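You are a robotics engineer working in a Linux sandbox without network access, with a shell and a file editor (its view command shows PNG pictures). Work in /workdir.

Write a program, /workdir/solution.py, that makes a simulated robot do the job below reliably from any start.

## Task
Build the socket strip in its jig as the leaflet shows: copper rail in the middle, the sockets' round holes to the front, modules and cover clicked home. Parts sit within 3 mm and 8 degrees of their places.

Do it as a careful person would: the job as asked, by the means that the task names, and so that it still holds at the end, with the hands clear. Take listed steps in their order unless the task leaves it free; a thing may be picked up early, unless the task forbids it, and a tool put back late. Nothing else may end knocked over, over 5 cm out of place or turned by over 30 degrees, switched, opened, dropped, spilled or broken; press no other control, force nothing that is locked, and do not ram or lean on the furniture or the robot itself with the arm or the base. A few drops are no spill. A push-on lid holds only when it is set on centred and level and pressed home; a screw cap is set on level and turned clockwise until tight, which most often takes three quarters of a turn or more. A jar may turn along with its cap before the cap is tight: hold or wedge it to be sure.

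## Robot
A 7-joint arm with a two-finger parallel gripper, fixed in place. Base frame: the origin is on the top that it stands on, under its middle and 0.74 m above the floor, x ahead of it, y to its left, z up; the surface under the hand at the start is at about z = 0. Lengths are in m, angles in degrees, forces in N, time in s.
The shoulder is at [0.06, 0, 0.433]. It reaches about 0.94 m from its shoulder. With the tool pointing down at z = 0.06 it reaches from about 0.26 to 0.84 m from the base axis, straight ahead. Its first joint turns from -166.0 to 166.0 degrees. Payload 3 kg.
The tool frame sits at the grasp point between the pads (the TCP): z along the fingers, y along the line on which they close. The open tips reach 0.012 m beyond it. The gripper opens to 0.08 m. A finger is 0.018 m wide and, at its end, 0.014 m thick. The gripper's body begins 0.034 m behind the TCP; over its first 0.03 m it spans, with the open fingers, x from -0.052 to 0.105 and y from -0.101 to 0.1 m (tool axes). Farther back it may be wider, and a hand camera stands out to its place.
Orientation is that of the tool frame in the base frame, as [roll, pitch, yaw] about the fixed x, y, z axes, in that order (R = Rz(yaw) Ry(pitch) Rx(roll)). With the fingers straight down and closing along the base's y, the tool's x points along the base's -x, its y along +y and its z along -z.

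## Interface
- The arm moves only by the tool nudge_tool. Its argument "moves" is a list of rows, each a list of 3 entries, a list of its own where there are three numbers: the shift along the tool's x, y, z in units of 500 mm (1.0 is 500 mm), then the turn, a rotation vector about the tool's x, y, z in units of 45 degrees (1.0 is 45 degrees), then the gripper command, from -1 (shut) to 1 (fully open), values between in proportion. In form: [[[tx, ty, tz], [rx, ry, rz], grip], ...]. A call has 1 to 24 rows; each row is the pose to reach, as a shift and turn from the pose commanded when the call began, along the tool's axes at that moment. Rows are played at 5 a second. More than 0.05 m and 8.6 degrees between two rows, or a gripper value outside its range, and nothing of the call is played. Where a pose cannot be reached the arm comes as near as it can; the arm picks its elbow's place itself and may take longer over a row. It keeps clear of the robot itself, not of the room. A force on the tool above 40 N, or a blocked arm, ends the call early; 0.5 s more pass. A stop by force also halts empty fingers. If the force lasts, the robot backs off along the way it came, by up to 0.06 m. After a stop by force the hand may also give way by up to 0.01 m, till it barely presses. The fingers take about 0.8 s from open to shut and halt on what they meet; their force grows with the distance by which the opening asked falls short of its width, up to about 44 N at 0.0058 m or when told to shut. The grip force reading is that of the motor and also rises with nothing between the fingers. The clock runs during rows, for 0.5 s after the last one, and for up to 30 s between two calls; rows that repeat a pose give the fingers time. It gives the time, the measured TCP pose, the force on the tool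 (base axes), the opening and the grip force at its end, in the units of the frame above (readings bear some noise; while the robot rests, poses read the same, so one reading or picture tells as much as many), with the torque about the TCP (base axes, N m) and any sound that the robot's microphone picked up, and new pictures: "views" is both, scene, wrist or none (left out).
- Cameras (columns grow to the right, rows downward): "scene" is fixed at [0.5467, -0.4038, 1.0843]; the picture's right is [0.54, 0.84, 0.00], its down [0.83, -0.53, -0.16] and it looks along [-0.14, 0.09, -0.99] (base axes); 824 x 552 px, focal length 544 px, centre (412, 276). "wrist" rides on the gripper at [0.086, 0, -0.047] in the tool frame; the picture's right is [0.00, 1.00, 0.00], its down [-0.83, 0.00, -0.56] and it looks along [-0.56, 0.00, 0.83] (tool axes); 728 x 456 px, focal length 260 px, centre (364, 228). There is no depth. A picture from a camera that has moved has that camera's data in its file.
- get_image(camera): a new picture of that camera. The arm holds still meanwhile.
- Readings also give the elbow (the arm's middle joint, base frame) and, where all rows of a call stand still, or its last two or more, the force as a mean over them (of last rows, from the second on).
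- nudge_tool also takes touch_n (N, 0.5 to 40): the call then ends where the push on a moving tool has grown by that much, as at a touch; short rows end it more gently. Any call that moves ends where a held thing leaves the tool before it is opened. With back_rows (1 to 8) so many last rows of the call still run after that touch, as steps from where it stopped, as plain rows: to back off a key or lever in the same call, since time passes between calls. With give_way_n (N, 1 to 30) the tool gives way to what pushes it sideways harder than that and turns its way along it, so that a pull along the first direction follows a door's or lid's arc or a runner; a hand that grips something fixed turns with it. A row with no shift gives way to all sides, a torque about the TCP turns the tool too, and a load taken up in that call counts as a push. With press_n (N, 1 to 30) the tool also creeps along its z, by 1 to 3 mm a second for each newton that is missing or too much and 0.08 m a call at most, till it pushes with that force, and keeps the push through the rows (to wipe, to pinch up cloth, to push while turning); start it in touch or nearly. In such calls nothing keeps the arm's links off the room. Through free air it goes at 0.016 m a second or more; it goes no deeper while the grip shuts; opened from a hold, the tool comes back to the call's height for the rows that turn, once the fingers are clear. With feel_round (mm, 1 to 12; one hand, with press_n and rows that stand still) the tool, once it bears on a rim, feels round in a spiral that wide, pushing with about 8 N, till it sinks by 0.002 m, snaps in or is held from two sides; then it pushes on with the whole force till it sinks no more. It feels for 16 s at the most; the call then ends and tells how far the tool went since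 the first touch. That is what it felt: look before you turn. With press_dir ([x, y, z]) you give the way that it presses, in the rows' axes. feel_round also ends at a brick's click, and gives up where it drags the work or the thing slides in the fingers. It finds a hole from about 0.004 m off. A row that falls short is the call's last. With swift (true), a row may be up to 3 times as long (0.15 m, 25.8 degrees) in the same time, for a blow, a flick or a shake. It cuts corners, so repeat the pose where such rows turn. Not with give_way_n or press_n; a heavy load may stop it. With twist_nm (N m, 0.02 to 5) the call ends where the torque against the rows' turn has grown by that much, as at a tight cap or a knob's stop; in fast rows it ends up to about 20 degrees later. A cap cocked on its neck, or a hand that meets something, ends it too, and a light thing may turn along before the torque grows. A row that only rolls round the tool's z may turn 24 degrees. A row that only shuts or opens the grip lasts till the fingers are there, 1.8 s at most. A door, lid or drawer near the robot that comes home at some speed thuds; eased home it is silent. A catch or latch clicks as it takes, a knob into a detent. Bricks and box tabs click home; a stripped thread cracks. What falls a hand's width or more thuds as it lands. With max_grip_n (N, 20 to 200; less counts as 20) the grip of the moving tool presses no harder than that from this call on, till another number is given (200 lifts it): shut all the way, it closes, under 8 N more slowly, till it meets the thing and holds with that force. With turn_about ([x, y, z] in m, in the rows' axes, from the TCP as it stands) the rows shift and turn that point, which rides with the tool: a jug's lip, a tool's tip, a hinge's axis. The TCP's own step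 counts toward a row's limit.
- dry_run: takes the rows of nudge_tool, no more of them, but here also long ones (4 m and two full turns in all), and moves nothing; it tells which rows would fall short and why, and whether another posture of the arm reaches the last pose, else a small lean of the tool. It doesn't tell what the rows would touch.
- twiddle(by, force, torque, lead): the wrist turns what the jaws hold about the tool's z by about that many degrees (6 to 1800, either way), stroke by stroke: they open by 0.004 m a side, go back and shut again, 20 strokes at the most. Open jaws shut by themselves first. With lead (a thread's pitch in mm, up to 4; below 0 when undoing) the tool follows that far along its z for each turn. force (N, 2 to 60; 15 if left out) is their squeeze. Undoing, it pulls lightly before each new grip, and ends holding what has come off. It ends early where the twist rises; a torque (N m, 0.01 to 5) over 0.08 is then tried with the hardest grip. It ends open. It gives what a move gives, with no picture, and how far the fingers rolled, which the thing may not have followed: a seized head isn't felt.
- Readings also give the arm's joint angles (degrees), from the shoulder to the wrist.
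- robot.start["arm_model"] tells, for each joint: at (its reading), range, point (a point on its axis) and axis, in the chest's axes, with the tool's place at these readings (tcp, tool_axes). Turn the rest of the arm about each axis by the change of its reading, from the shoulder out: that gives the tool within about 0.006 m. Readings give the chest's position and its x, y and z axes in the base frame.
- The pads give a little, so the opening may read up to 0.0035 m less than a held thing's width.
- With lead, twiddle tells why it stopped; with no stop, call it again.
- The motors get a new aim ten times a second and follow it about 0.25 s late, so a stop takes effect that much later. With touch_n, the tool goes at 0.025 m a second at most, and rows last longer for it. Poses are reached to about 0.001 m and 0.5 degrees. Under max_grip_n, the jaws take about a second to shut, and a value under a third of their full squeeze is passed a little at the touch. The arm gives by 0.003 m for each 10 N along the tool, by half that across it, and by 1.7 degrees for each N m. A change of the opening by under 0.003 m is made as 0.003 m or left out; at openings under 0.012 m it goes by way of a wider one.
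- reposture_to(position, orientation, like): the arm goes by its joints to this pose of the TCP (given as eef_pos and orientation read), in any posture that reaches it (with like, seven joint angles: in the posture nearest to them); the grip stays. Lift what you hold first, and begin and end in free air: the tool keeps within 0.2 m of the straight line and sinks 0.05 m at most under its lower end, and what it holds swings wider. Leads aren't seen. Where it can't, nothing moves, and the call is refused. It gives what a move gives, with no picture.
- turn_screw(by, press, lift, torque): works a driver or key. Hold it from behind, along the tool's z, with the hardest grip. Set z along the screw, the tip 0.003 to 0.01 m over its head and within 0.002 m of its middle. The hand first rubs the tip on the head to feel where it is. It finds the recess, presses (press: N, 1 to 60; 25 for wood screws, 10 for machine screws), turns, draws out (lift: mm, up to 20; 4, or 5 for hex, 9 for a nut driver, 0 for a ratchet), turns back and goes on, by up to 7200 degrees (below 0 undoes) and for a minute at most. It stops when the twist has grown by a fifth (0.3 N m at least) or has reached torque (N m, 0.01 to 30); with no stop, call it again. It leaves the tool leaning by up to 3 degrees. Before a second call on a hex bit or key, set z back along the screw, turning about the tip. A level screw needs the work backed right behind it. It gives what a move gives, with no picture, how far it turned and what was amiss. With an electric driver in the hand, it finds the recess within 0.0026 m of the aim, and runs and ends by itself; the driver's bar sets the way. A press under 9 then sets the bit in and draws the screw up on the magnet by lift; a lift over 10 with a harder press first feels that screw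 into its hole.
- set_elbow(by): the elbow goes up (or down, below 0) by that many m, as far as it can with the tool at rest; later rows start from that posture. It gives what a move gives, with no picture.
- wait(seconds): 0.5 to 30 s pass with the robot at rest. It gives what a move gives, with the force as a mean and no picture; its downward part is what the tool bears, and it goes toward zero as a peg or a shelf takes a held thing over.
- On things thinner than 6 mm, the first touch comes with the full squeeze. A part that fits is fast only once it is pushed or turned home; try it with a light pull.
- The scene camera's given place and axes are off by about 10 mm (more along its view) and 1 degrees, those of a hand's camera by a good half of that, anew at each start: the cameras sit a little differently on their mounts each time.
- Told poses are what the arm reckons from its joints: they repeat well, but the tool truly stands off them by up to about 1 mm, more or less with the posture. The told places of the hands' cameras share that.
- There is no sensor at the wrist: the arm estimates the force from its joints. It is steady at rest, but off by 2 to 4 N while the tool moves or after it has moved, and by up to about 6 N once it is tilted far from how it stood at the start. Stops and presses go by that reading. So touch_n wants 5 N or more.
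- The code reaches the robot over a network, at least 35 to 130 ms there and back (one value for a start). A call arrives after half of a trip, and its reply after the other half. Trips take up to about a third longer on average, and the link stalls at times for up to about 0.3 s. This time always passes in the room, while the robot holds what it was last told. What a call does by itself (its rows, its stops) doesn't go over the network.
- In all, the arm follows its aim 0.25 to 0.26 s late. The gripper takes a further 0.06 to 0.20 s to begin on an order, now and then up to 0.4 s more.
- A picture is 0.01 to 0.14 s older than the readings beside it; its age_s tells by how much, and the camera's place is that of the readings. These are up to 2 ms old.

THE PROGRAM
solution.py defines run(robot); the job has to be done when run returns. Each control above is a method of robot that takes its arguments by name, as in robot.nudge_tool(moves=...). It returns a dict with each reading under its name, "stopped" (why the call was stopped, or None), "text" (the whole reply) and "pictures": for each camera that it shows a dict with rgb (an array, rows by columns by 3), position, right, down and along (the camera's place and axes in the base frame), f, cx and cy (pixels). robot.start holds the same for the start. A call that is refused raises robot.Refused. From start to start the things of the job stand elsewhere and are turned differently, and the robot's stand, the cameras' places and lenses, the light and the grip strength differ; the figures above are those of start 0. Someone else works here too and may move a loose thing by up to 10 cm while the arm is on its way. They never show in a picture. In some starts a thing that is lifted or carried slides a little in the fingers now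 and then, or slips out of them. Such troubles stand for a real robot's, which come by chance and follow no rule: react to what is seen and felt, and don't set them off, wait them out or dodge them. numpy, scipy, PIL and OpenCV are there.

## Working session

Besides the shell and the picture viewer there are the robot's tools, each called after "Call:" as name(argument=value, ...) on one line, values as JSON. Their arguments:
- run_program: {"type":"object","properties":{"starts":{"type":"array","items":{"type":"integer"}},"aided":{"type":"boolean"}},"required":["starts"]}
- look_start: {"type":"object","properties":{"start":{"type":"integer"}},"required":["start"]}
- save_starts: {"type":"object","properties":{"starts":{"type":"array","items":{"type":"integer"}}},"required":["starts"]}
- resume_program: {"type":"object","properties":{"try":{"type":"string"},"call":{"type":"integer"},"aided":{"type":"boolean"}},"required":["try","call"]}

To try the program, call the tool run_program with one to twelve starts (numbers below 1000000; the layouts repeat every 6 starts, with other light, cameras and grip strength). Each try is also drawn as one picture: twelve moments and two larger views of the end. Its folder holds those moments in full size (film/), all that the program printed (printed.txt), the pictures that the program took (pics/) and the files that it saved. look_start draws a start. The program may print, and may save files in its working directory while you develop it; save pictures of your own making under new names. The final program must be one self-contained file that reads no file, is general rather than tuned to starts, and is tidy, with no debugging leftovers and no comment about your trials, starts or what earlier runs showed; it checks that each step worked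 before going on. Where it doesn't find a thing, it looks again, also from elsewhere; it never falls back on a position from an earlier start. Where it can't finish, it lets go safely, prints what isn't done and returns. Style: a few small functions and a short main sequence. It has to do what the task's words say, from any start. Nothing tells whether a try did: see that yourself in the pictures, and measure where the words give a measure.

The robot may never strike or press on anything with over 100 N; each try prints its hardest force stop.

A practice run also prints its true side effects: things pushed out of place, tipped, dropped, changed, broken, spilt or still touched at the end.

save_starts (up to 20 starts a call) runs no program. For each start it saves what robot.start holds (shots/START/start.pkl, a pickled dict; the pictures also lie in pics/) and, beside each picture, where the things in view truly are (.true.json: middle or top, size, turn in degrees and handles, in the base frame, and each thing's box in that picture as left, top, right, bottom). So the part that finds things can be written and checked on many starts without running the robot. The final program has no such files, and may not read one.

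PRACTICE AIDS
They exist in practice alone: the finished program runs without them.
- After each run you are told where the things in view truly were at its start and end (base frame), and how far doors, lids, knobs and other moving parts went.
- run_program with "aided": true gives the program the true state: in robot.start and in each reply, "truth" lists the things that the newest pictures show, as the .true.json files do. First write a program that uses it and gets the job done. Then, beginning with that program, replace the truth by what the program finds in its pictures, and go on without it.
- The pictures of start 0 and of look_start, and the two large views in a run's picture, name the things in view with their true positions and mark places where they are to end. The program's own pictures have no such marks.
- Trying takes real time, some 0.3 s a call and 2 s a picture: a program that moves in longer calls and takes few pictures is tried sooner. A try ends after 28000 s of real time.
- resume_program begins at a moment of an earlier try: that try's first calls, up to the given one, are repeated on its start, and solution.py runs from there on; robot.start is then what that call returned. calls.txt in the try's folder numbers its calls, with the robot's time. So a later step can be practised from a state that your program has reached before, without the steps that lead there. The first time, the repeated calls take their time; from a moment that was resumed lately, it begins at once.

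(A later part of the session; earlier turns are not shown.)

```bash
cd /workdir && wc -l src/*.py && awk 'length>120 {print FILENAME": "FNR}' src/*.py; cat dev/mk.sh; cat src/a_geo.py src/b_model.py src/b_parts.py
```

```text
   57 src/a_geo.py
   85 src/b_model.py
  139 src/b_parts.py
  123 src/c_view.py
  204 src/d_search.py
  352 src/e_plan.py
   80 src/f_arm.py
  426 src/g_job.py
 1466 total
#!/bin/bash
cd /workdir; cat src/[a-g]_*.py "$@" > solution.py; python -m py_compile solution.py
"""Builds the socket strip in its jig, in the leaflet's order.

Everything is found by fitting edge models of the kit to pictures of the wrist camera, which is first calibrated
on the jig. Each part is measured again just before it is gripped and once more in the hand, is pushed home until
it snaps, and is checked in its seat. Parts that have been moved or have slipped out are looked for anew; where
the fingers can't get at them, they are first dragged or raked into the open.
Poses are 4 x 4 matrices, in m; angles are in degrees.
"""
import contextlib
import functools
import heapq
import itertools

import cv2
import numpy as np
from scipy.optimize import least_squares
from scipy.spatial.transform import Rotation

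MM = 0.001


# ---------------------------------------------------------------- poses

def shift(x=0.0, y=0.0, z=0.0):
    pose = np.eye(4)
    pose[:3, 3] = x, y, z
    return pose


def turn(x=0.0, y=0.0, z=0.0):
    """The pose of a rotation vector, in degrees."""
    pose = np.eye(4)
    pose[:3, :3] = cv2.Rodrigues(np.radians([x, y, z]))[0]
    return pose


def turn_of(pose):
    return Rotation.from_matrix(pose[:3, :3]).as_rotvec(degrees=True)


def yaw_of(pose):
    return np.degrees(np.arctan2(pose[1, 0], pose[0, 0]))


def inverse(pose):
    return np.linalg.inv(pose)


def apply(pose, points):
    return np.asarray(points) @ pose[:3, :3].T + pose[:3, 3]


def unit(vectors):
    return vectors / (np.linalg.norm(vectors, axis=-1, keepdims=True) + 1e-12)


DOWN = turn(x=180)


# ---------------------------------------------------------------- shapes, in mm

def box(x0, x1, y0, y1, z0, z1):
    return np.sort([[x0, y0, z0], [x1, y1, z1]], axis=0).astype(float)


def block(length, width, z0, z1, x=0.0, y=0.0):
    return box(x - length / 2, x + length / 2, y - width / 2, y + width / 2, z0, z1)


def outline(length, width, z, x=0.0, y=0.0, bright=0):
    """The four edges of a level rectangle. bright: 1 if it is lighter than its
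    surroundings, -1 if darker, 0 if that depends on the light."""
    corners = [(x + a * length / 2, y + b * width / 2, z) for a, b in ((-1, -1), (1, -1), (1, 1), (-1, 1))]
    return [(corners[i - 1], corners[i], bright) for i in range(4)]


def ring(radius, z, x=0.0, y=0.0, bright=0):
    angles = np.linspace(0, 2 * np.pi, 13)
    corners = np.c_[x + radius * np.cos(angles), y + radius * np.sin(angles), np.full(13, z)]
    return [(a, b, bright) for a, b in zip(corners, corners[1:])]


def wires(solid, floor=True):
    """The edges of a box; those of its floor can be left out."""
    (x, y, _), (length, width, _) = solid.mean(axis=0), solid[1] - solid[0]
    top, bottom = (outline(length, width, z, x, y) for z in solid[::-1, 2])
    return top + [(a[0], b[0], 0) for a, b in zip(top, bottom)] + (bottom if floor else [])


def corners_of(solid):
    return np.array(list(itertools.product(*solid.T)))


def hidden(points, eye, solids, pose):
    """Which points lie behind one of the boxes as seen from the eye."""
    start = apply(inverse(pose), points)[:, None]
    ray = apply(inverse(pose), eye) - start + 1e-12
    near, far = np.sort([(solids[:, 0] + 0.3 * MM - start) / ray, (solids[:, 1] - 0.3 * MM - start) / ray], axis=0)
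    return (np.maximum(near.max(axis=2), 0) < np.minimum(far.min(axis=2), 1)).any(axis=1)


class Shape:
    """Boxes that fill space and hide things, and points along the edges that a camera sees.
    A line on a round surface comes with that surface's normal: it is an edge only when seen from the side."""

    def __init__(self, solids, edges):
        self.solids = np.array(solids) * MM
        self.bounds = np.array([self.solids[:, 0].min(axis=0), self.solids[:, 1].max(axis=0)])
        rows = []
        for start, end, bright, *normal in edges:
            run = np.subtract(end, start)
            count = int(np.clip(np.linalg.norm(run) / 2, 1, 40))
            rows += [np.r_[(start + run * (i + 0.5) / count) * MM, unit(run), normal or [0, 0, 0], bright]
                     for i in range(count)]
        self.points, self.tangents, self.normals, bright = np.split(np.array(rows), [3, 6, 9], axis=1)
        self.bright = bright[:, 0]

    def shows(self, eye, pose):
        """Which edge points show from the eye."""
        eye = apply(inverse(pose), eye)
        sideways = np.abs((unit(eye - self.points) * self.normals).sum(axis=1)) < 0.26
        return sideways & ~hidden(self.points, eye, self.solids, np.eye(4))

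    def lowest(self, pose):
        return min(apply(pose, corners_of(solid))[:, 2].min() for solid in self.solids)

    def resting(self, pose):
        """A pose, raised or lowered until the shape's lowest corner is on the table."""
        return shift(z=-self.lowest(pose)) @ pose


def gap(solids, pose, others):
    """A lower bound on the distance from some boxes to other (boxes, pose); below 0 where they overlap."""
    least = np.inf
    for boxes, frame in others:
        relative = inverse(pose) @ frame
        theirs = relative[:3, :3].T
        axes = unit(np.vstack([np.eye(3), theirs, np.cross(np.eye(3)[:, None], theirs).reshape(9, 3) + 1e-6])).T
        apart = np.abs((apply(relative, boxes.mean(axis=1)) - solids.mean(axis=1)[:, None]) @ axes)
        extents = (np.ptp(solids, axis=1) @ np.abs(axes))[:, None] + np.ptp(boxes, axis=1) @ np.abs(theirs @ axes)
        least = min(least, (apart - extents / 2).max(axis=2).min())
    return least


# ---------------------------------------------------------------- the kit, in mm; each origin is under the middle

SIDES = (-1, 1)
RAILS, FLAT = ("copper", "brass"), "flat rail"
BAYS = (-35.5, 10.5, 56.5, 102.5)  # the sockets' places along the shell
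CLIPS = (-93.4, -69, -23, 23, 69, 93.4)  # the clips' places along a rail
POCKETS = {  # place along the shell, length and width
    "boot": (-153, 18, 22), "switch": (-126.5, 22, 30), "breaker": (-99.5, 20, 28),
    "surge": (-76.5, 14, 38), "charger": (147.5, 23, 38),
}


def jig_shape():
    """The origin is on top of the plate. Each guide is chamfered towards the shell."""
    guides = [(block(40, 10.2, 0, 4, 135 * a, 34.8 * b), block(40, 8.4, 4, 7, 135 * a, 35.7 * b))
              for a in SIDES for b in SIDES]
    guides += [(block(10.2, 14.2, 0, 4, 173.8, 19.8 * b), block(8.4, 14.2, 4, 7, 174.7, 19.8 * b)) for b in SIDES]
    stop = block(10.2, 54, 0, 4, -173.8), block(8.4, 54, 4, 7, -174.7)
    edges = outline(398.5, 93, 0)
    for foot, top in guides + [stop]:
        edges += wires(foot)[8:] + wires(top)[:4]
    bolts = [block(8, 8, 0, 3, 189.5 * a, 38 * b) for a in SIDES for b in SIDES]
    return Shape([*stop, block(398.5, 93, -8, 0), *itertools.chain(*guides), *bolts], edges)


def shell_shape():
    solids = [block(336, 58, 0, 3), block(17, 22, 0, 4, 176.5)]
    edges = outline(335.7, 58, 7.8) + outline(17, 22.2, 4, 176.5)[1:] + outline(328, 46.5, 12.3, bright=-1)[1::2]
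    edges += outline(328, 44, 7.8, bright=-1)[::2]
    for side in SIDES:
        solids += [box(-168, 168, 23.3 * side, 29 * side, 0, 8), box(-165, 165, 23.3 * side, 26 * side, 0, 13),
                   block(4, 58, 0, 8, 166 * side)]
        for x in (-62, 129):
            solids += [block(5.2, 7.2, 0, 11, x, 7.5 * side)]
            edges += outline(5.2, 7.2, 11, x, 7.5 * side, 1)[::2] + outline(5.2, 9.9, 9.5, x, 7.5 * side, 1)[1::2]
        for x in np.arange(-58.5, 126, 46):
            edges += outline(3.3, 4, 11.9, x, 21.5 * side, 1)[::2]
    for x, length, width in POCKETS.values():
        edges += outline(length + 4.75, width + 4.75, 10, x, 0, 1) + outline(length + 0.55, width + 0.55, 9, x, 0, -1)
        solids += [wall for side in SIDES for wall in (block(length + 4, 2, 0, 9, x, side * (width / 2 + 1.3)),
                                                       block(2, width + 4, 0, 9, x + side * (length / 2 + 1.3)))]
    return Shape(solids, edges)


def cover_shape():
    body = block(335, 57.4, 0, 30)
    windows = [(-126.5, 15, 23.8), (-99.5, 11, 11), (-76.5, 6.3, 6.3), (147.5, 19.4, 32.4)]
    windows += [(x, 38.4, 38.2) for x in BAYS]
    return Shape([body], wires(body) + [e for x, *size in windows for e in outline(*size, 31, x, 0, -1)])


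def rail_shape():
    edges = outline(195, 1.2, 13)[1::2] + outline(195, 4.4, 0.6)[1::2]
    for x, side in itertools.product(CLIPS, SIDES):
        corners = [(x + dx, 2.2 * side, z) for dx, z in ((-4, 1), (-4, 12.6), (4, 12.6), (4, 1))]
        edges += [(a, b, 0) for a, b in zip(corners, corners[1:])]
    return Shape([block(195, 1.2, 0, 13)], edges)


def flat_rail_shape():
    """A rail on its side, its foot towards +y."""
    edges = [((-97.5, 6.5, z), (97.5, 6.5, z), 0) for z in (0, 4.4)]
    edges += [((a + 4, y, z), (b - 4, y, z), 0) for a, b in zip(CLIPS, CLIPS[1:])
              for y, z in ((-6.15, 2.8), (5.3, 4.4))]
    for x in CLIPS:
        corners = [(x + dx, y, 4.4) for dx, y in ((-4, 5.3), (-4, -6.65), (4, -6.65), (4, 5.3))]
        edges += [(a, b, 0) for a, b in zip(corners, corners[1:])]
    return Shape([block(195, 12.4, 0, 2.8)], edges)


def rack_shape():
    bars = [box(57 * a, 67 * a, y0, y1, 6, 12) for a in SIDES for y0, y1 in ((-27, -3), (3, 27), (-39, -33), (33, 39))]
    return Shape([*bars, block(180, 84, 0, 6)], outline(179.7, 83.7, 5.8) + [e for bar in bars for e in wires(bar)])


def module_shape(length, width, height, cap, marks):
    body = block(length, width, 0, height)
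    return Shape([body, cap], wires(body) + marks)


def boot_shape(length=17.5, width=21.3, tip=-35):
    """It is soft, and takes another shape between the pads."""
    normals = [np.array([0, np.cos(angle), np.sin(angle)]) for angle in np.linspace(0, 2 * np.pi, 13)]
    root, mouth = (np.multiply(normals, [0, width / 21.3, 1]) * radius + (x, 0, 16.5)
                   for x, radius in ((-9, 7.4), (tip, 4.7)))
    tail = [(start, end, 0, *normal) for start, end, normal in zip(root[1:], mouth[1:], normals[1:])]
    rim = [(a, b, 0) for a, b in zip(mouth, mouth[1:])]
    return module_shape(length, width, 27.6, block(25, width / 3, 13, 20, -21.5), tail + rim)


SHAPES = {
    "jig": jig_shape(), "rack": rack_shape(), "shell": shell_shape(), "cover": cover_shape(),
    "copper": rail_shape(), "brass": rail_shape(), FLAT: flat_rail_shape(),
    "leaflet": Shape([box(-210, 210, 0, 100, -6, 0), box(-210, 210, 100, 300, -6, 0)], outline(420, 300, 0, 0, 150, 1)),
    "socket": module_shape(43.7, 45.6, 31.5, block(35.7, 35.7, 31, 35.6),
                           outline(35.7, 35.6, 35.6) + ring(2.75, 35.8, 0, -7.85, -1)
                           + outline(2.1, 7.9, 35.8, -6.3, 4.5, -1) + outline(2.1, 7.9, 35.8, 6.3, 4.5, -1)),
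    "charger": module_shape(22.6, 37.3, 31.7, block(17.7, 30, 31, 35.5),
                            outline(17.7, 30, 35.6)
                            + outline(12.3, 5, 35.7, 0, -8, -1) + outline(12.3, 5, 35.7, 0, 8, -1)),
    "surge": module_shape(13.7, 37.5, 30.7, block(4, 4, 30, 35), ring(2.55, 34.8, bright=1)),
    "switch": module_shape(21.4, 29.3, 31.5, block(14.5, 23.3, 31, 38.2),
                           outline(14.5, 23.3, 38.2) + outline(14.5, 23.3, 31.7)),
    "breaker": module_shape(19.8, 27.7, 30.8, block(8.5, 8.5, 30, 38.5),
                            ring(5, 38.3, bright=-1) + ring(5, 30.8, bright=-1)),
    "boot": boot_shape(),
}
RESTS = {  # how things stand whose origin isn't on the table
    "jig": shift(z=8 * MM), "leaflet": shift(z=5.3 * MM) @ turn(x=60), **dict.fromkeys(RAILS, shift(z=6 * MM)),
}
GREY, BLACK, RED = (0, 180, 0, 0.25, 0.6, 9), (0, 180, 0, 0.5, 0, 0.65), (0, 13, 0.5, 1, 0.3, 9)
PAINTS = {  # hue and its tolerance, least and most saturation, least and most brightness against the picture's median
    "rack": BLACK, "shell": GREY, "cover": GREY, "leaflet": GREY, "boot": BLACK,
    "socket": (216, 22, 0.35, 1, 0.2, 9), "charger": (23, 10, 0.55, 1, 0.3, 9), "breaker": (46, 12, 0.58, 1, 0.3, 9),
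    "surge": (125, 22, 0.38, 1, 0.2, 9), "switch": RED, "jig": RED,
    "copper": (15, 15, 0.45, 1, 0.3, 9), "brass": (46, 12, 0.5, 1, 0.3, 9),
}
MODULES = ("socket", *POCKETS)
WITH_BUTTON = ("switch", "breaker")
LIES = [np.eye(4), turn(y=90), turn(x=90), turn(x=-90), turn(y=-90)]  # upright, or on a side
TUMBLES = [*LIES[:4], turn(x=180), turn(y=-27)]  # also upside down, or propped up at one end
TWO_WAY = ("rack", "charger", "surge", "switch", "breaker", *RAILS)  # the same after half a turn
TWINS = {  # other poses in which a thing looks nearly the same
    "socket": [turn(z=yaw) for yaw in (90, 180, 270)], **dict.fromkeys(("shell", "cover", "boot", FLAT), [turn(z=180)]),
}
STAND = MM * np.array([  # what the arm itself stands on: a round foot, a plate, and the arm's base
    *[block(220 * np.cos(angle), 220 * np.sin(angle + np.pi / 12), 0, 67) for angle in np.arange(6) * np.pi / 12],
    box(-198, 148, -132, 216, 67, 103), box(-55, 102, -112, 0, 103, 150), box(-45, 102, -95, 0, 150, 215),
    box(-15, 132, -72, 72, 103, 520),
])
GRIP_HEIGHTS = {"shell": 14, "copper": 20.5, "brass": 20.5, "socket": 30, "charger": 28, "surge": 28, "switch": 28,
                "breaker": 28, "boot": 26, "cover": 28, FLAT: 12.6}
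STEPS = [  # the leaflet's order, with each part's place in the shell (the shell's own is in the jig)
    ("shell", 0, 0, 0), ("copper", 33.5, 0, 4), ("brass", 33.5, 15, 4), ("brass", 33.5, -15, 4),
    *[("socket", x, 0, 4) for x in BAYS],
    *[(kind, POCKETS[kind][0], 0, 4) for kind in ("charger", "surge", "switch", "breaker", "boot")], ("cover", 0, 0, 8),
]
```

```bash
cd /workdir && cat src/c_view.py src/d_search.py
```

```text
# ---------------------------------------------------------------- pictures and pose fitting

CAMERA = shift(0.086, 0, -0.047) @ turn(y=-34.23) @ turn(z=90)  # in the tool's frame
OPPONENT = np.float32([[1 / 3, 1 / 3, 1 / 3], [0.8, -0.8, 0], [0.4, 0.4, -0.8]])


def nudged(pose, change):
    """A pose changed along and about its own axes (mm and degrees)."""
    return pose @ shift(*change[:3] * MM) @ turn(*change[3:])


def fingers(opening, tips=13):
    """The boxes that the two fingers fill, in the tool's frame."""
    gape = opening / 2 / MM
    sections = (10, 0, 15, -9, tips), (12, 1, 22, -22, -9), (13, 1, 30, -60, -22)
    return MM * np.array([box(-half, half, side * (gape + inner), side * (gape + outer), z0, z1)
                          for side in SIDES for half, inner, outer, z0, z1 in sections])


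class View:
    """A picture of the wrist camera. mount is the correction of the camera's told pose."""

    def __init__(self, picture, opening, mount):
        self.rgb = picture["rgb"].astype(np.float32)
        self.colour = cv2.GaussianBlur(self.rgb @ OPPONENT.T, (0, 0), 0.6)
        self.focal, self.centre = picture["f"], np.array([picture["cx"], picture["cy"]]) - 0.5
        self.told = shift(*picture["position"])
        axes = np.transpose([picture[axis] for axis in ("right", "down", "along")])
        self.told[:3, :3] = Rotation.from_matrix(axes).as_matrix()
        self.tool = self.told @ inverse(CAMERA)
        self.opening, self.mount = opening, mount

    @property
    def camera(self):
        return nudged(self.told, self.mount)

    def project(self, points):
        local = apply(inverse(self.camera), points)
        return local[..., :2] / np.maximum(local[..., 2:], 1e-3) * self.focal + self.centre

    def on_level(self, pixels, z):
        """The points at height z that these pixels show."""
        camera, flat = self.camera, (np.asarray(pixels) - self.centre) / self.focal
        rays = flat @ camera[:3, :2].T + camera[:3, 2]
        return camera[:3, 3] + rays * (z - camera[2, 3]) / np.minimum(rays[..., 2:], -1e-3)

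    def sees(self, points, things=(), margin=4):
        """Which points are in the picture, and not behind the fingers or one of the things."""
        pixels = self.project(points)
        seen = ((pixels > margin) & (pixels < 2 * self.centre - margin)).all(axis=1)
        for solids, pose in [(fingers(self.opening), self.tool), *things]:
            if seen.any():
                seen[seen] = ~hidden(points[seen], self.camera[:3, 3], solids, pose)
        return seen

    def edges(self, points, tangents, bright, reach):
        """Looks for an edge within reach pixels of each point. Gives the edges' places,
        their normals, and weights from 0 to 1 that grow with the contrast."""
        pixels = self.project(points)
        along = unit(self.project(points + tangents * 1e-4) - pixels)
        normals = along[:, ::-1] * [1, -1]
        steps = np.arange(-reach - 1, reach + 1.25, 0.5)
        line = pixels[:, None] + normals[:, None] * steps[:, None]
        profile = sum(cv2.remap(self.colour, np.float32(line + along[:, None] * side), None, cv2.INTER_CUBIC,
                                borderMode=cv2.BORDER_REPLICATE) for side in (-1.2, 0, 1.2)) / 3
        slope = profile[:, 2:] - profile[:, :-2]
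        strength = np.linalg.norm(slope, axis=2)
        strength = np.where(bright[:, None] * slope[..., 0] < 0, 0, strength)
        before, middle, after = strength[:, :-2], strength[:, 1:-1], strength[:, 2:]
        peaks = (middle >= before) & (middle > after)
        best = np.argmax(peaks * np.sqrt(middle) / (1 + (steps[2:-2] / reach) ** 2), axis=1)
        before, middle, after, peak = (a[np.arange(len(best)), best] for a in (before, middle, after, peaks))
        offset = steps[2:-2][best] + 0.25 * peak * (before - after) / np.minimum(before + after - 2 * middle, -1e-6)
        return pixels + normals * offset[:, None], normals, peak * middle ** 2 / (middle ** 2 + 6 ** 2)


def edge_matches(shape, pose, views, things, reach):
    """For each view that shows a shape: the view, the points that it shows, and the edges found near them."""
    points, tangents, matches = apply(pose, shape.points), shape.tangents @ pose[:3, :3].T, []
    for view in views:
        seen = view.sees(points, things) & shape.shows(view.camera[:3, 3], pose)
        if seen.any():
            edges = view.edges(points[seen], tangents[seen], shape.bright[seen], reach)
            matches.append((view, shape.points[seen], *edges))
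    return matches


def robust_step(misses, change, spread, contrast, reach):
    """A least squares step that discounts far misses and keeps the whole change within its expected spread."""
    base, step = misses(change), np.zeros(len(spread))
    slopes = np.array([(misses(change + probe) - base) / 0.01 for probe in np.eye(len(spread)) * 0.01]).T
    for scale in (reach, reach / 2, reach / 3, reach / 3):
        weights = contrast / (1 + ((base + slopes @ step) / scale) ** 2) / reach ** 2
        step = -np.linalg.solve(slopes.T * weights @ slopes + np.diag(spread ** -2),
                                slopes.T * weights @ base + change / spread ** 2)
    return step


def fit(shape, pose, views, freedom, things=(), reaches=(6, 4, 2.5, 1.5, 1.5), axes=None, calibrate=False):
    """Moves a shape's edges onto those in the views. freedom is the expected error of the pose (3 x mm,
    3 x degrees) along and about the given axes; things are the (boxes, pose) that may hide it. With calibrate,
    the camera's mount is corrected too. Gives the pose and the share of its edges that were found."""
    spread = np.r_[freedom, [8, 8, 8, 1, 1, 1] if calibrate else []] + 1e-6
    frame = shift(*pose[:3, 3]) if axes is None else axes
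    change, mount, local = np.zeros(len(spread)), views[0].mount.copy(), inverse(frame) @ pose

    def misses(change):
        if calibrate:
            views[0].mount[:] = mount + change[6:]
        moved = nudged(frame, change[:6]) @ local
        return np.concatenate([((view.project(apply(moved, points)) - places) * normals).sum(axis=1)
                               for view, points, places, normals, _ in matches])

    for reach in reaches:
        matches = edge_matches(shape, nudged(frame, change[:6]) @ local, views, things, reach)
        if sum(len(match[1]) for match in matches) < 12:
            return pose, 0.0
        contrast = np.concatenate([match[4] for match in matches])
        change = change + robust_step(misses, change, spread, contrast, reach)
        share = np.mean(contrast * np.exp(-misses(change) ** 2))
    return nudged(frame, change[:6]) @ local, share


# ---------------------------------------------------------------- finding things

ON_TABLE, ANYHOW = (8, 8, 0, 0, 0, 4), (8, 8, 4, 2, 2, 4)  # freedoms for fit


def blurred(image, sigma):
    return cv2.GaussianBlur(np.float32(image), (0, 0), sigma)


def tint(rgb):
    """A colour apart from its brightness."""
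    level = np.log(rgb + 5)
    return level - level.mean(axis=-1, keepdims=True)


def painted(view, kind):
    """Which pixels have the colour of a kind of thing."""
    hue, tolerance, palest, richest, darkest, lightest = PAINTS[kind]
    hues, saturations, values = cv2.split(cv2.cvtColor(blurred(view.rgb, 0.7), cv2.COLOR_RGB2HSV))
    values /= np.median(values)
    return ((np.abs((hues - hue + 180) % 360 - 180) <= tolerance) & (saturations >= palest) & (saturations <= richest)
            & (values >= darkest) & (values <= lightest))


def grain(view, sigma, things, level):
    """Strength and direction of the edges round each pixel, as the square of a complex number.
    The edges of the fingers and of known things that stand above a level are left out."""
    across, down = (cv2.Sobel(view.colour, cv2.CV_32F, *axis, scale=1 / 8) for axis in ((1, 0), (0, 1)))
    field = ((down - 1j * across) ** 2).sum(axis=2) / ((across ** 2 + down ** 2).sum(axis=2) + 4 ** 2)
    coarse = np.mgrid[2:field.shape[1]:4, 2:field.shape[0]:4].T
    free = view.sees(view.on_level(coarse.reshape(-1, 2), level + MM), things, margin=0).reshape(coarse.shape[:2])
    field *= cv2.erode(cv2.resize(np.float32(free), field.shape[::-1]), np.ones((3, 3)))
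    return np.pad(blurred(field.real, sigma) + 1j * blurred(field.imag, sigma), 1)


def agreement(view, field, points, tangents):
    """How well each row of edge points follows the edges in a picture."""
    pixels = view.project(points)
    along = (view.project(points + tangents * MM) - pixels) @ [1, -1j]
    columns, rows = np.clip(pixels + 1.5, 0, np.array(field.shape[::-1]) - 1).astype(int).transpose(2, 0, 1)
    return (field[rows, columns] * np.exp(2j * np.angle(along))).real.mean(axis=1)


def distinct(pairs, spots, distance, count):
    """The first few pairs of a spot's and a yaw's number that aren't near an earlier one, or its half turn."""
    kept = []
    while len(pairs) and len(kept) < count:
        spot, yaw = pairs[0]
        kept.append((spot, yaw))
        apart = np.linalg.norm(spots[pairs[:, 0]] - spots[spot], axis=1) > distance
        pairs = pairs[apart | ((pairs[:, 1] - yaw + 3) % 36 > 6)]
    return kept


def slid_to_end(view, pose):
    """A held rail's pose, slid along it to where its colour ends against the grey shell."""
    side = np.sign(apply(inverse(pose), view.camera[:3, 3])[0])
    places = np.arange(65, 135, 0.1)
    places = places[view.sees(apply(pose, np.outer(places, [side * MM, 0, 0])), margin=1)]
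    line = np.outer(places, [side * MM, 0, 0])
    foot = np.array([view.project(apply(pose @ shift(y=y * MM), line)) for y in (-1, 0, 1)])
    red, _, blue = cv2.remap(blurred(view.rgb, 0.8), np.float32(foot), None, cv2.INTER_CUBIC).mean(axis=0).T
    warmth = np.log((red + 10) / (blue + 10))
    rough = places[np.argmax(np.cumsum(np.clip(warmth - np.median(warmth[-30:]) - 0.2, -0.15, 0.15)))]
    end = places[np.argmin(np.gradient(red - blue) * (np.abs(places - rough) < 1))]
    return pose @ shift((end - 97.5) * side * MM)


class Thing:
    """form is the thing's kind, except for a rail that lies on its side.
    failed lists the grasps that the hand didn't get to where the thing lies now."""

    def __init__(self, kind, pose):
        self.kind, self.form, self.pose, self.failed = kind, kind, pose, []
        self.in_hand = self.origin = None
        self.seated = self.lost = self.hunted = False

    @property
    def shape(self):
        return SHAPES[self.form]


class Scene:
    """The things that have been found, the colour of the table under them, and the share
    of a thing's edges that has to be seen in this light for it to count as found."""

    def __init__(self):
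        self.things, self.vacant, self.bench, self.enough = [], [], None, 0.4

    def all(self, kind):
        return [thing for thing in self.things if thing.kind == kind]

    def solids(self, *left_out):
        """The (boxes, pose) of everything whose place is known."""
        return [(STAND, np.eye(4))] + [(thing.shape.solids, thing.pose) for thing in self.things
                                       if thing not in left_out and not thing.lost]

    def spots(self, view, thing, anchor, pitch, radius):
        """Places near a thing's last one that have its colour, with table round about."""
        breadth = np.ptp(thing.shape.solids[0], axis=0)[:2].min() * view.focal / (view.camera[2, 3] - anchor[2])
        bare = np.zeros(view.rgb.shape[:2], bool)
        if self.bench is not None:
            bare = np.linalg.norm(tint(blurred(view.rgb, 1)) - self.bench, axis=2) < 0.08
        likely = blurred(painted(view, thing.kind) & ~bare, max(0.3 * breadth, pitch / 2))[::pitch, ::pitch] > 0.15
        if self.bench is not None and not thing.lost:
            likely &= blurred(bare[::pitch, ::pitch], max(breadth, 10) / pitch) > 0.1
        spots = view.on_level(np.argwhere(likely)[:, ::-1] * pitch, anchor[2])
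        spots = spots[np.linalg.norm((spots - thing.pose[:3, 3])[:, :2], axis=1) < radius]
        return spots[view.sees(spots, self.solids(thing))]

    def guesses(self, view, thing, rest, radius):
        """The poses, lying in one way on the table, that agree best with a picture."""
        shape, body = thing.shape, thing.shape.solids[0]
        anchor = apply(rest, np.r_[body.mean(axis=0)[:2], body[1, 2]])
        pitch = int(max(2, np.linalg.norm(np.ptp(shape.bounds, axis=0)) * view.focal / view.camera[2, 3] / 45))
        spots = self.spots(view, thing, anchor, pitch, radius)
        if not len(spots):
            return []
        shown = shape.shows([0, 0, 1], rest)
        swing = 45 if thing.kind == "leaflet" else 180
        turns = np.array([turn(z=yaw_of(thing.pose) + yaw) @ shift(*-anchor) @ rest for yaw in range(-swing, swing, 5)])
        points = np.array([apply(pose, shape.points[shown]) for pose in turns])
        tangents = shape.tangents[shown] @ turns[:, :3, :3].transpose(0, 2, 1)
        field = grain(view, 0.7 * pitch, self.solids(thing), rest[2, 3])
        pairs = np.indices((len(spots), len(turns))).reshape(2, -1).T
        for samples, kept in ((16, 8000), (160, 2000)):
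            some = np.linspace(0, shown.sum() - 1, samples).astype(int)
            scores = [agreement(view, field, spots[spot, None] + points[:, some][yaw], tangents[:, some][yaw])
                      for spot, yaw in (part.T for part in np.array_split(pairs, len(pairs) * samples // 10 ** 5 + 1))]
            pairs = pairs[np.argsort(-np.concatenate(scores))[:kept]]
        apart = 0.3 * np.ptp(shape.bounds, axis=0)[:2].min()
        return [shift(*spots[spot]) @ turns[yaw] for spot, yaw in distinct(pairs, spots, apart, 4)]

    def shine(self, rail, pose, metal, views):
        """The share of a rail's length that shows a metal's colour where no other thing accounts for it."""
        spine = apply(pose, np.linspace([-0.09, 0, 0], [0.09, 0, 0]) + [0, 0, 0.85 * rail.shape.bounds[1, 2]])
        others = [(solids + np.outer(SIDES, [0, 2.5, 1]) * MM, frame) for solids, frame in self.solids(rail)]
        pixels = [view.project(spine[view.sees(spine, others)]).astype(int).T for view in views]
        coloured = sum(painted(view, metal)[rows, columns].sum() for view, (columns, rows) in zip(views, pixels))
        return coloured / max(1, sum(view.sees(spine).sum() for view in views))

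    def plausible(self, thing, pose, views):
        """Whether a thing can lie at a pose; a lost rail mustn't be taken for one of the others."""
        if gap(thing.shape.solids, pose, self.solids(thing)) < -4 * MM:
            return False
        return not (thing.lost and thing.kind in RAILS) or self.shine(thing, pose, thing.kind, views) > 0.25

    def best_fit(self, thing, poses, views, freedom=ON_TABLE):
        """Fits a thing from several poses, then from the winner's twins. Gives the best pose and its share.
        It counts against a pose if it is sunk into the table."""
        def best(starts):
            fits = [fit(thing.shape, start, views, freedom, self.solids(thing)) for start in starts]
            fits.sort(key=lambda result: result[1] + 30 * min(0, thing.shape.lowest(result[0])), reverse=True)
            return next((result for result in fits if self.plausible(thing, result[0], views)), (thing.pose, 0.0))

        pose, share = best(poses)
        if share > 0.25:
            pose, share = best([pose] + [pose @ twin for twin in TWINS.get(thing.form, ())])
        if thing.form in TWO_WAY and pose[:3, 0] @ thing.pose[:3, 0] < 0:
            pose = pose @ turn(z=180)
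        return pose, share

    def evidence(self, thing, pose, views):
        """The mean share of a thing's edges in the views that show it. The arm's errors may shift each a little."""
        shares = [fit(thing.shape, pose, [view], (2, 2, 0, 0, 0, 0.5), self.solids(thing), (4, 2.5, 1.5, 1.5))[1]
                  for view in views]
        return sum(shares) / max(1, np.count_nonzero(shares))

    def find(self, thing, views, radius):
        """Looks for a thing within a radius of its pose, and corrects the pose if it is found.
        Unless a match is clear, up to four views are searched for a better one."""
        results = []
        for view in views:
            guesses = self.guesses(view, thing, RESTS.get(thing.kind, np.eye(4)), radius)
            guesses = [fit(thing.shape, guess, [view], ON_TABLE)[0] for guess in guesses]
            pose, share = self.best_fit(thing, guesses + [thing.pose] * (thing in self.things), views)
            results.append((pose, share and self.evidence(thing, pose, views)))
            pose, share = max(results, key=lambda result: result[1])
            strict = thing.kind == "leaflet" or len(results) < min(4, len(views))
            if share > self.enough * (1.35 if strict else 1):
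                thing.pose = pose
                return True
        return False

    def recover(self, thing, views):
        """Looks for a lost thing; it may have fallen onto others, and onto its side."""
        tumbles, levels = (TUMBLES, (0, 11)) if thing.kind in MODULES else (TUMBLES[:1], (0, 7, 13, 20))
        results = []
        for thing.form in (thing.kind, FLAT) if thing.kind in RAILS else (thing.kind,):
            rests = [shift(z=level * MM) @ thing.shape.resting(tumble) for tumble in tumbles for level in levels]
            guesses = [guess for rest in rests for guess in self.guesses(views[0], thing, rest, 0.4)]
            results.append((*self.best_fit(thing, guesses, views, ANYHOW), thing.form))
        pose, share, thing.form = max(results, key=lambda result: result[1])
        if share > self.enough:
            thing.pose, thing.lost = pose, False
        return not thing.lost

    def learn_bench(self, view, jig):
        """Takes the table's colour from a band round the jig."""
        band = apply(jig.pose, Shape(jig.shape.solids, outline(440, 130, -8)).points)
        columns, rows = view.project(band[view.sees(band)]).astype(int).T
        self.bench = np.median(tint(view.rgb[rows, columns]), axis=0)
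```

```bash
cd /workdir && cat src/e_plan.py
```

```text
# ---------------------------------------------------------------- reach and room

HAND = MM * np.array([box(-35, 35, -100, 100, -100, -37), box(-53, 107, -19, 19, -85, -34), block(92, 92, -250, -100)])
TABLE = (np.array([block(4000, 4000, -100, 0)]) * MM, np.eye(4))
HOVER = 45 * MM
EASY = 14  # the most strain at which the arm still works exactly
EASES = (None, (12, 0), (12, 5))  # tilt and lift at which a part may be let go
TIPPED = shift(0, 5 * MM, -7.7 * MM)  # where a flat rail comes to stand when it tips off a ledge
DETOURS = (  # mm up and away from the leaflet
    (0, 0), (20, 0), (45, 0), (80, 0), (0, 60), (130, 0), (25, 120), (200, 0), (80, 160), (280, 0),
)


def raised(pose, height):
    return shift(z=height) @ pose


def backed(pose, distance=HOVER):
    return pose @ shift(z=-distance)


def levelled(pose):
    """The level pose on the table under a pose."""
    return shift(*pose[:2, 3]) @ turn(z=yaw_of(pose))


def waypoints(path):
    """Poses all along a path of straight moves that don't turn."""
    return np.linspace(path[:-1], path[1:], 5).reshape(-1, 4, 4)


def station(frame, x, y, z, heading, pitch):
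    """The tool's pose that puts the camera at a point of a frame."""
    pose = frame @ turn(z=heading) @ DOWN @ turn(y=pitch)
    pose[:3, 3] = apply(frame, [x, y, z]) - pose[:3, :3] @ CAMERA[:3, 3]
    return pose


class Chain:
    """The arm's joints, within ranges that keep its elbow up."""

    def __init__(self, start):
        model = start["arm_model"]
        self.zero, self.axes = np.array(model["at"]), unit(np.array(model["axis"]))
        self.points = np.add(model["point"], start["chest position"])
        self.tip = shift(*np.add(model["tcp"], start["chest position"]))
        self.tip[:3, :3] = Rotation.from_matrix(np.transpose(model["tool_axes"])).as_matrix()
        self.low, self.high = (np.array(model["range"]) + [5, -5]).T
        self.low[2:5], self.high[2:5] = (-40, 38, -100), (40, 171, 100)

    def links(self, joints):
        steps = [shift(*point) @ turn(*axis * angle) @ shift(*-point)
                 for point, axis, angle in zip(self.points, self.axes, joints - self.zero)]
        return list(itertools.accumulate(steps, np.matmul))

    def tool(self, joints):
        return self.links(joints)[-1] @ self.tip

    def forearm(self, joints):
        """Boxes round the forearm and the wrist."""
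        links = self.links(joints)
        elbow = apply(links[3], self.points[3])
        wrist, motor = apply(links[5], [self.points[5], self.points[5] + 80 * MM * self.axes[5]])
        centres = np.linspace([elbow, elbow], [wrist, motor], 5).reshape(-1, 3)
        return centres[:, None] + np.array([[-55], [55]]) * MM

    def solve(self, goal, seed=None):
        """The joints for a pose of the tool, or None. The elbow may fold less far when the wrist is turned aside."""
        if seed is None:
            bearing = np.degrees(np.arctan2(goal[1, 3], goal[0, 3] - self.points[0, 0]))
            seed = [bearing, 20, 0, 125, 0, 30, (bearing - yaw_of(goal) + 45) % 360 - 225]

        def misses(joints):
            error, folded = self.tool(joints) - goal, max(0, joints[3] + abs(joints[4]) / 16 - self.high[3])
            return np.r_[error[:3, 3] / MM, error[:3, :3].ravel() * 200, folded, 0.02 * joints[2:5:2]]

        seed = np.clip(seed, self.low + 1, self.high - 1)
        result = least_squares(misses, seed, bounds=(self.low, self.high), max_nfev=40)
        return result.x if np.abs(result.fun[:-2]).max() < 0.5 else None


class Grasp:
    """A way to hold a part. pose is the tool's, in the part's frame, as the fingers shut; held is the
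    same once the part is lifted, and release as it is let go at its seat."""

    def __init__(self, kind, heading, pitch, roll, offset, origin=None):
        body, twist = SHAPES[kind].solids[0], abs((heading + 45) % 90 - 45)
        origin = shift(z=GRIP_HEIGHTS[kind] * MM) if origin is None else origin
        level = origin @ turn(z=heading) @ shift(-offset * MM) @ DOWN @ turn(y=pitch)
        self.pose = level @ shift(z=10 * MM) @ turn(x=roll) @ shift(z=-10 * MM)
        self.heading = heading
        self.held = level if kind in RAILS else self.pose
        self.release = raised(self.held, 5.3 * MM * (kind in RAILS))
        self.width = 2 * np.abs(apply(inverse(level), corners_of(body))[:, 1]).max()
        self.opening = min(self.width + (7 if kind == FLAT else 12.5) * MM, 80 * MM)
        self.cost = abs(pitch) / 2 + 2 * abs(roll) + 1.5 * twist + abs(offset) / 2 + (heading != 180)


@functools.cache
def seating_grasps(kind):
    """Grasps across a part, with the hand nearly upright. A rail is held off its middle, so
    that the camera sees its end, and it rolls into line with the pads as they shut."""
    rolls = (0, 5, -5, 10, -10, 14, -14, 18, -18, 22, -22) if kind in RAILS else (0,)
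    offsets = (-28, -69) if kind in RAILS else (0, 30, -30, 60, -60) if kind in ("shell", "cover") else (0,)
    return [Grasp(kind, *way) for way in itertools.product((0, 180), (0, 8, -8, 15), rolls, offsets)]


@functools.cache
def righting_grasps(kind):
    """Grasps from any slant, with the tips some depth inside a module's nearest edge."""
    grasps = []
    for heading, pitch, depth in itertools.product(range(0, 360, 90), range(-175, 180, 10), (6, 10, 15)):
        half = np.ptp(SHAPES[kind].solids[0], axis=0)[[heading // 90 % 2, 2]] / 2 / MM
        back, core = turn(y=-pitch)[::2, 2], np.maximum(half - depth, 0)
        x, z = np.clip(40 * back, -core, core) + 12 * back
        grasps.append(Grasp(kind, heading, pitch, 0, -x, shift(z=(half[1] + z) * MM)))
        grasps[-1].cost = 140 - 5 * depth
    return grasps


@functools.cache
def flat_grasps():
    """Grasps for a rail that lies on its side."""
    ways = itertools.product((0, 180), [0], (0, 12, -12, 22, -22), (35, -35, 50, -50, 65, -65, 80, -80, 95, -95))
    return [Grasp(FLAT, *way) for way in ways]


@functools.cache
def fetching_grasps(kind, lie):
    """Grasps that are good enough to bring a module out of a tight place as it lies. None squeezes a button."""
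    body, origins = SHAPES[kind].solids[0], [None]
    if lie:
        half = np.abs(LIES[lie][2, :3]) @ np.ptp(body, axis=0) / 2
        heights = np.unique(np.maximum(half - 3 * MM, np.array([13, 16, 19]) * MM - half))
        origins = [shift(*body.mean(axis=0)) @ inverse(LIES[lie]) @ shift(z=height) for height in heights]
    offsets = (0, np.ptp(body, axis=0).min() / MM / 3)
    ways = itertools.product(range(0, 360, 15), (0, -10, 15, 25, 35, 45, 55), (0, 10, -10, 20, -20), offsets, origins)
    grasps = [Grasp(kind, *way) for way in ways]
    return [grasp for grasp in grasps if kind not in WITH_BUTTON or abs(grasp.pose[2, 1]) < 0.55]


def eased(shape, pose, grasp, tilt, lift):
    """Where to let a part go so that it ends at a pose: tilted to keep the hand more upright, and lifted."""
    axis = unit(np.cross((pose @ grasp.held)[:3, 2], [0, 0, -1])) @ pose[:3, :3]
    return raised(shape.resting(pose @ turn(*axis * tilt)), lift * MM)


class Planner:
    """Chooses grasps and routes that the arm can reach and that keep it clear of things."""

    def __init__(self, chain, scene):
        self.chain, self.scene, self.margin = chain, scene, 2.5 * MM

    def room(self, tool, opening, obstacles, approach=0.0):
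        """The gap round the hand at a pose, and on the last stretch of its way there."""
        hand = np.concatenate([HAND, fingers(opening, tips=10)])
        hand[:, 0, 2] -= approach
        return gap(hand, tool, [TABLE, *obstacles])

    def arm_room(self, joints):
        """The gap between the forearm and the leaflet, the one thing that stands so high."""
        return gap(self.chain.forearm(joints), np.eye(4), [(leaflet.shape.solids, leaflet.pose)
                                                           for leaflet in self.scene.all("leaflet")])

    def grasp_room(self, part, pose, hold, opening):
        return self.room(pose @ hold, opening, [*self.scene.solids(part), (part.shape.solids, pose)], HOVER)

    def strain(self, tool):
        """How awkward the arm stands at a pose and on the way in; infinite where it can't get there."""
        postures = []
        for pose in (tool, backed(tool)):
            postures.append(self.chain.solve(pose))
            if postures[-1] is None or self.arm_room(postures[-1]) < 0:
                return np.inf
        slack = np.minimum(postures - self.chain.low, self.chain.high - postures)
        return np.abs(postures)[:, 2:5:2].mean() / 3 + 2 * max(0, 8 - slack.min())

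    def allows(self, part, pose, hold, opening, slack=0.0, strain=np.inf):
        return self.grasp_room(part, pose, hold, opening) > self.margin - slack and self.strain(pose @ hold) < strain

    def picks(self, part, pose, choice, worst=np.inf):
        """The grasps that can take a part lying at a pose, the best first. None is tried a third time."""
        choice = [grasp for grasp in choice if part.failed.count(grasp) < 2]
        rooms = [self.grasp_room(part, pose, grasp.pose, grasp.opening) for grasp in choice]
        queue = sorted((choice[i].cost + 15 * (choice[i] in part.failed) - 6 * min(room / MM, 6), i, False)
                       for i, room in enumerate(rooms) if room > self.margin)
        while queue:
            cost, i, solved = heapq.heappop(queue)
            if solved:
                yield choice[i]
            elif (strain := self.strain(pose @ choice[i].pose)) < worst:
                heapq.heappush(queue, (cost + strain, i, True))

    def vacancies(self, part, tumbles):
        """Free places on the table for a part that lies in one of these ways."""
        poses = [part.shape.resting(place @ turn(z=yaw) @ tumble)
                 for place in self.scene.vacant for yaw in (0, 90, -90, 180) for tumble in tumbles]
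        return [pose for pose in poses if gap(part.shape.solids, pose, self.scene.solids(part)) > 8 * MM]

    def ledges(self, rail):
        """Places on the edge of the jig's plate, over which a flat rail tips upright."""
        spots = [(x, 48.5) for x in range(175, 100, -15)], [(0, 201.2), (15, 201.2), (30, 201.2)]
        poses = [self.scene.all("jig")[0].pose @ turn(z=yaw) @ shift(x * side * MM, y * MM)
                 for yaw in (0, 180, 90, 270) for x, y in spots[yaw % 180 > 0] for side in SIDES]
        landing = TIPPED @ shift(y=4 * MM)
        return [pose for pose in poses if gap(rail.shape.solids, pose @ landing, self.scene.solids(rail)) > 3 * MM]

    def mover(self, part, grasps, targets, onward, eases=EASES):
        """Gives a function that plans to put a part down at one of the targets from which it can be taken onward."""
        useful = functools.cache(lambda i: onward(targets[i]))

        def plan(origin):
            for grasp in self.picks(part, origin, grasps):
                for ease, (i, target) in itertools.product(eases, enumerate(targets)):
                    release = eased(part.shape, target, grasp, *ease) if ease else target
                    if self.allows(part, release, grasp.held, grasp.opening, strain=EASY) and useful(i):
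                        return grasp, (release, target)
            return None
        return plan

    def plan(self, part, origin, seat):
        """A grasp for a part lying at origin. If that grasp can't seat it, also a stopover: the poses in
        which the part is let go and comes to rest, to be taken anew. None where it can't be taken."""
        seats = functools.cache(lambda grasp: self.allows(part, seat, grasp.release, grasp.opening, strain=EASY))

        def direct(pose, worst=EASY):
            grasps = self.picks(part, pose, seating_grasps(part.kind), worst)
            return next(((grasp, None) for grasp in grasps if seats(grasp)), None)

        if part.form == FLAT:
            tip = self.mover(part, flat_grasps(), self.ledges(part), lambda pose: direct(pose @ TIPPED), [None])
            return tip(origin) or self.mover(part, flat_grasps(), self.vacancies(part, LIES[:1]), direct)(origin)
        if part.kind in MODULES:
            return direct(origin) or self.first_move(part, origin, direct)
        return direct(origin) or direct(origin, np.inf)

    def first_move(self, part, origin, direct):
        """The first move of a module that can't go straight to its seat:
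        stand it up, carry it out, or roll it onto another side."""
        stand = self.mover(part, righting_grasps(part.kind), self.vacancies(part, LIES[:1]), direct)
        carries = [self.mover(part, fetching_grasps(part.kind, i), self.vacancies(part, [lie]), stand if i else direct)
                   for i, lie in enumerate(LIES) if lie[2, :3] @ origin[2, :3] > 0.7]
        roll = self.mover(part, righting_grasps(part.kind), self.vacancies(part, LIES[1:4]), stand)
        moves = carries if origin[2, 2] > 0.95 else [stand, *carries, roll]
        return next(filter(None, (move(origin) for move in moves)), None)

    def glides(self, part, steps):
        """Whether a part can slide through some motions without running into anything."""
        others = self.scene.solids(part)
        gaps = (gap(part.shape.solids, raised(step @ part.pose, 1.5 * MM), others) for step in steps)
        tight = min(next(gaps), 0) - 0.5 * MM
        return all(room >= tight for room in gaps)

    def slides(self, rail):
        """Free ways to slide a rail along, then aside, each as a list of motions; the shortest come first.
        None leads away from the arm's base, as the fingers would dig in."""
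        level = levelled(rail.pose)
        outward = unit(level[:2, 3] - self.chain.points[0, :2]) @ level[:2, :2]
        slides = itertools.product((0, 30, -30, 55, -55, 80, -80, 120, -120, 170, -170),
                                   (0, 4, -4, 9, -9, 16, -16, 30, -30), (0, 3, -3, 6, -6))
        slides = [slide for slide in slides if any(slide[:2]) and (np.sign(slide[:2]) * outward).max() < 0.55]
        for x, y, yaw in sorted(slides, key=lambda slide: np.abs(slide) @ [1, 1, 4]):
            steps = [level @ shift(x * MM * ahead, y * MM * aside) @ turn(z=yaw * aside) @ inverse(level)
                     for ahead, aside in ((0, 0), (1 / 3, 0), (2 / 3, 0), (1, 0), (1, 0.5), (1, 1))]
            if self.glides(rail, steps):
                yield steps

    def drag(self, rail, seat):
        """Poses of the shut fingers that drag a rail to where there is room to take it; or None."""
        others, level = self.scene.solids(rail), levelled(rail.pose)
        top = apply(rail.pose, corners_of(rail.shape.bounds))[:, 2].max()
        presses = [level @ shift(x * MM, y * MM, top + 14 * MM) @ turn(z=heading) @ DOWN
                   for x in (0, 40, -40) for y in (0, 6, -6, 11, -11) for heading in (90, 270, 180)]
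        for steps in self.slides(rail):
            if self.plan(rail, steps[-1] @ raised(level, rail.pose[2, 3]), seat):
                for path in ([step @ press for step in steps] for press in presses):
                    free = all(self.room(raised(pose, -2 * MM), 0, others) > 0.5 * MM for pose in path)
                    if free and self.strain(path[0]) < EASY:
                        return path[0], path[3], path[5]
        return None

    def strokes(self, cover, part):
        """Free ways for the cover's end to go over a module like a cap, or in beside it, and draw it away.
        Each is the cover's path and the module's motion. The cover slopes down from the jig's side."""
        corners, others = apply(part.pose, corners_of(part.shape.bounds)), self.scene.solids(cover, part)
        middle = shift(*corners.mean(axis=0)[:2], corners[:, 2].max() - 15 * MM) @ turn(z=yaw_of(part.pose))
        jig = apply(inverse(middle), self.scene.all("jig")[0].pose[:3, 3])
        yaws = sorted(range(0, 360, 5), key=lambda yaw: yaw % 10)
        frames = [middle @ turn(z=yaw) for yaw in yaws if turn(z=yaw)[:3, 0] @ jig < 0]
        ways = itertools.product((0, 10, -10), (0.16, 0.12, 0.08), (0, *SIDES), (30, 15), (5, 9), frames)
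        for skew, length, side, overlap, slope, frame in ways:
            ahead, aside, _ = apply(inverse(frame), corners).max(axis=0)
            motion = shift(*(frame @ turn(z=90 * side + skew))[:3, 0] * -length)
            tip = frame @ (shift(overlap * MM, side * (aside + 35 * MM)) if side else shift(ahead + 11 * MM))
            entry = tip @ shift(-60 * MM * abs(side))
            path = [raised(entry, HOVER), entry, tip, motion @ tip, motion @ entry, raised(motion @ entry, HOVER)]
            path = path @ turn(y=slope) @ shift(cover.shape.bounds[0, 0])
            if ((side or aside < 24 * MM) and self.glides(part, np.linspace(np.eye(4), motion, 8))
                    and all(gap(cover.shape.solids, pose, others) > self.margin for pose in waypoints(path))):
                yield path, motion

    def rake(self, cover, part, seat):
        """A grasp for the cover, and the poses in which it draws a module out of a tight place; or None."""
        def fits(tool_path):
            return (all(self.room(pose, 60 * MM, self.scene.solids(cover)) > 5 * MM for pose in waypoints(tool_path))
                    and all(self.strain(pose) < EASY for pose in tool_path[1:-1]))

        ways = itertools.product((0, 180), (0, 15), [0], (120, -120))
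        grasps = list(self.picks(cover, cover.pose, [Grasp("cover", *way) for way in ways]))
        for path, motion in self.strokes(cover, part):
            options = ((grasp, path @ turn(z=180 * (grasp.pose[0, 3] > 0))) for grasp in grasps)
            option = next(((grasp, path) for grasp, path in options if fits(path @ grasp.held)), None)
            if option and self.plan(part, motion @ part.pose, seat):
                return option
        return None

    def leeway(self, joints, opening, load, margin):
        """How much room there is to spare round the arm, and beyond a margin round the hand and its load."""
        tool, obstacles = self.chain.tool(joints), self.scene.solids(load)
        carried = gap(load.shape.solids, tool @ load.in_hand, obstacles) if load else np.inf
        return min(self.arm_room(joints), self.room(tool, opening, obstacles) - margin, carried - margin)

    def clear(self, start, end, opening, load, margin, least=0.0):
        """Whether there is some least leeway all the way between two postures."""
        path = np.linspace(start, end, int(np.abs(end - start) @ [0.6, 0.6, 0.3, 0.4, 0.2, 0.2, 0.2]) + 2)
        return all(self.leeway(joints, opening, load, margin) >= least for joints in path)

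    def route(self, start, goal, opening, load):
        """Postures that lead to a pose by the least detour up and away from the leaflet; None if there is no way."""
        end = self.chain.solve(goal)
        if end is None:
            return None
        away = sum(unit(leaflet.pose[:3, 2] * [1, 1, 0]) for leaflet in self.scene.all("leaflet")) + np.zeros(3)
        tight = min(0, self.leeway(start, opening, load, 2 * MM)), 0

        @functools.cache
        def aside(side, up, out):
            joints = (start, end)[side]
            if up + out == 0:
                return joints
            moved = self.chain.solve(shift(*away * out * MM) @ raised(self.chain.tool(joints), up * MM), joints)
            return moved if moved is not None and self.clear(joints, moved, opening, load, MM, tight[side]) else None

        detours = sorted(itertools.product(DETOURS, DETOURS), key=np.sum)
        for margin, (leave, arrive) in itertools.product((14, 7, 3), detours):
            first, last = aside(0, *leave), aside(1, *arrive)
            if first is not None and last is not None and self.clear(first, last, opening, load, margin * MM):
                swing = np.linspace(first, last, int(abs(last - first)[0] / 45) + 2)[1:]
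                return [first] * any(leave) + list(swing) + [end] * any(arrive)
        return None
```

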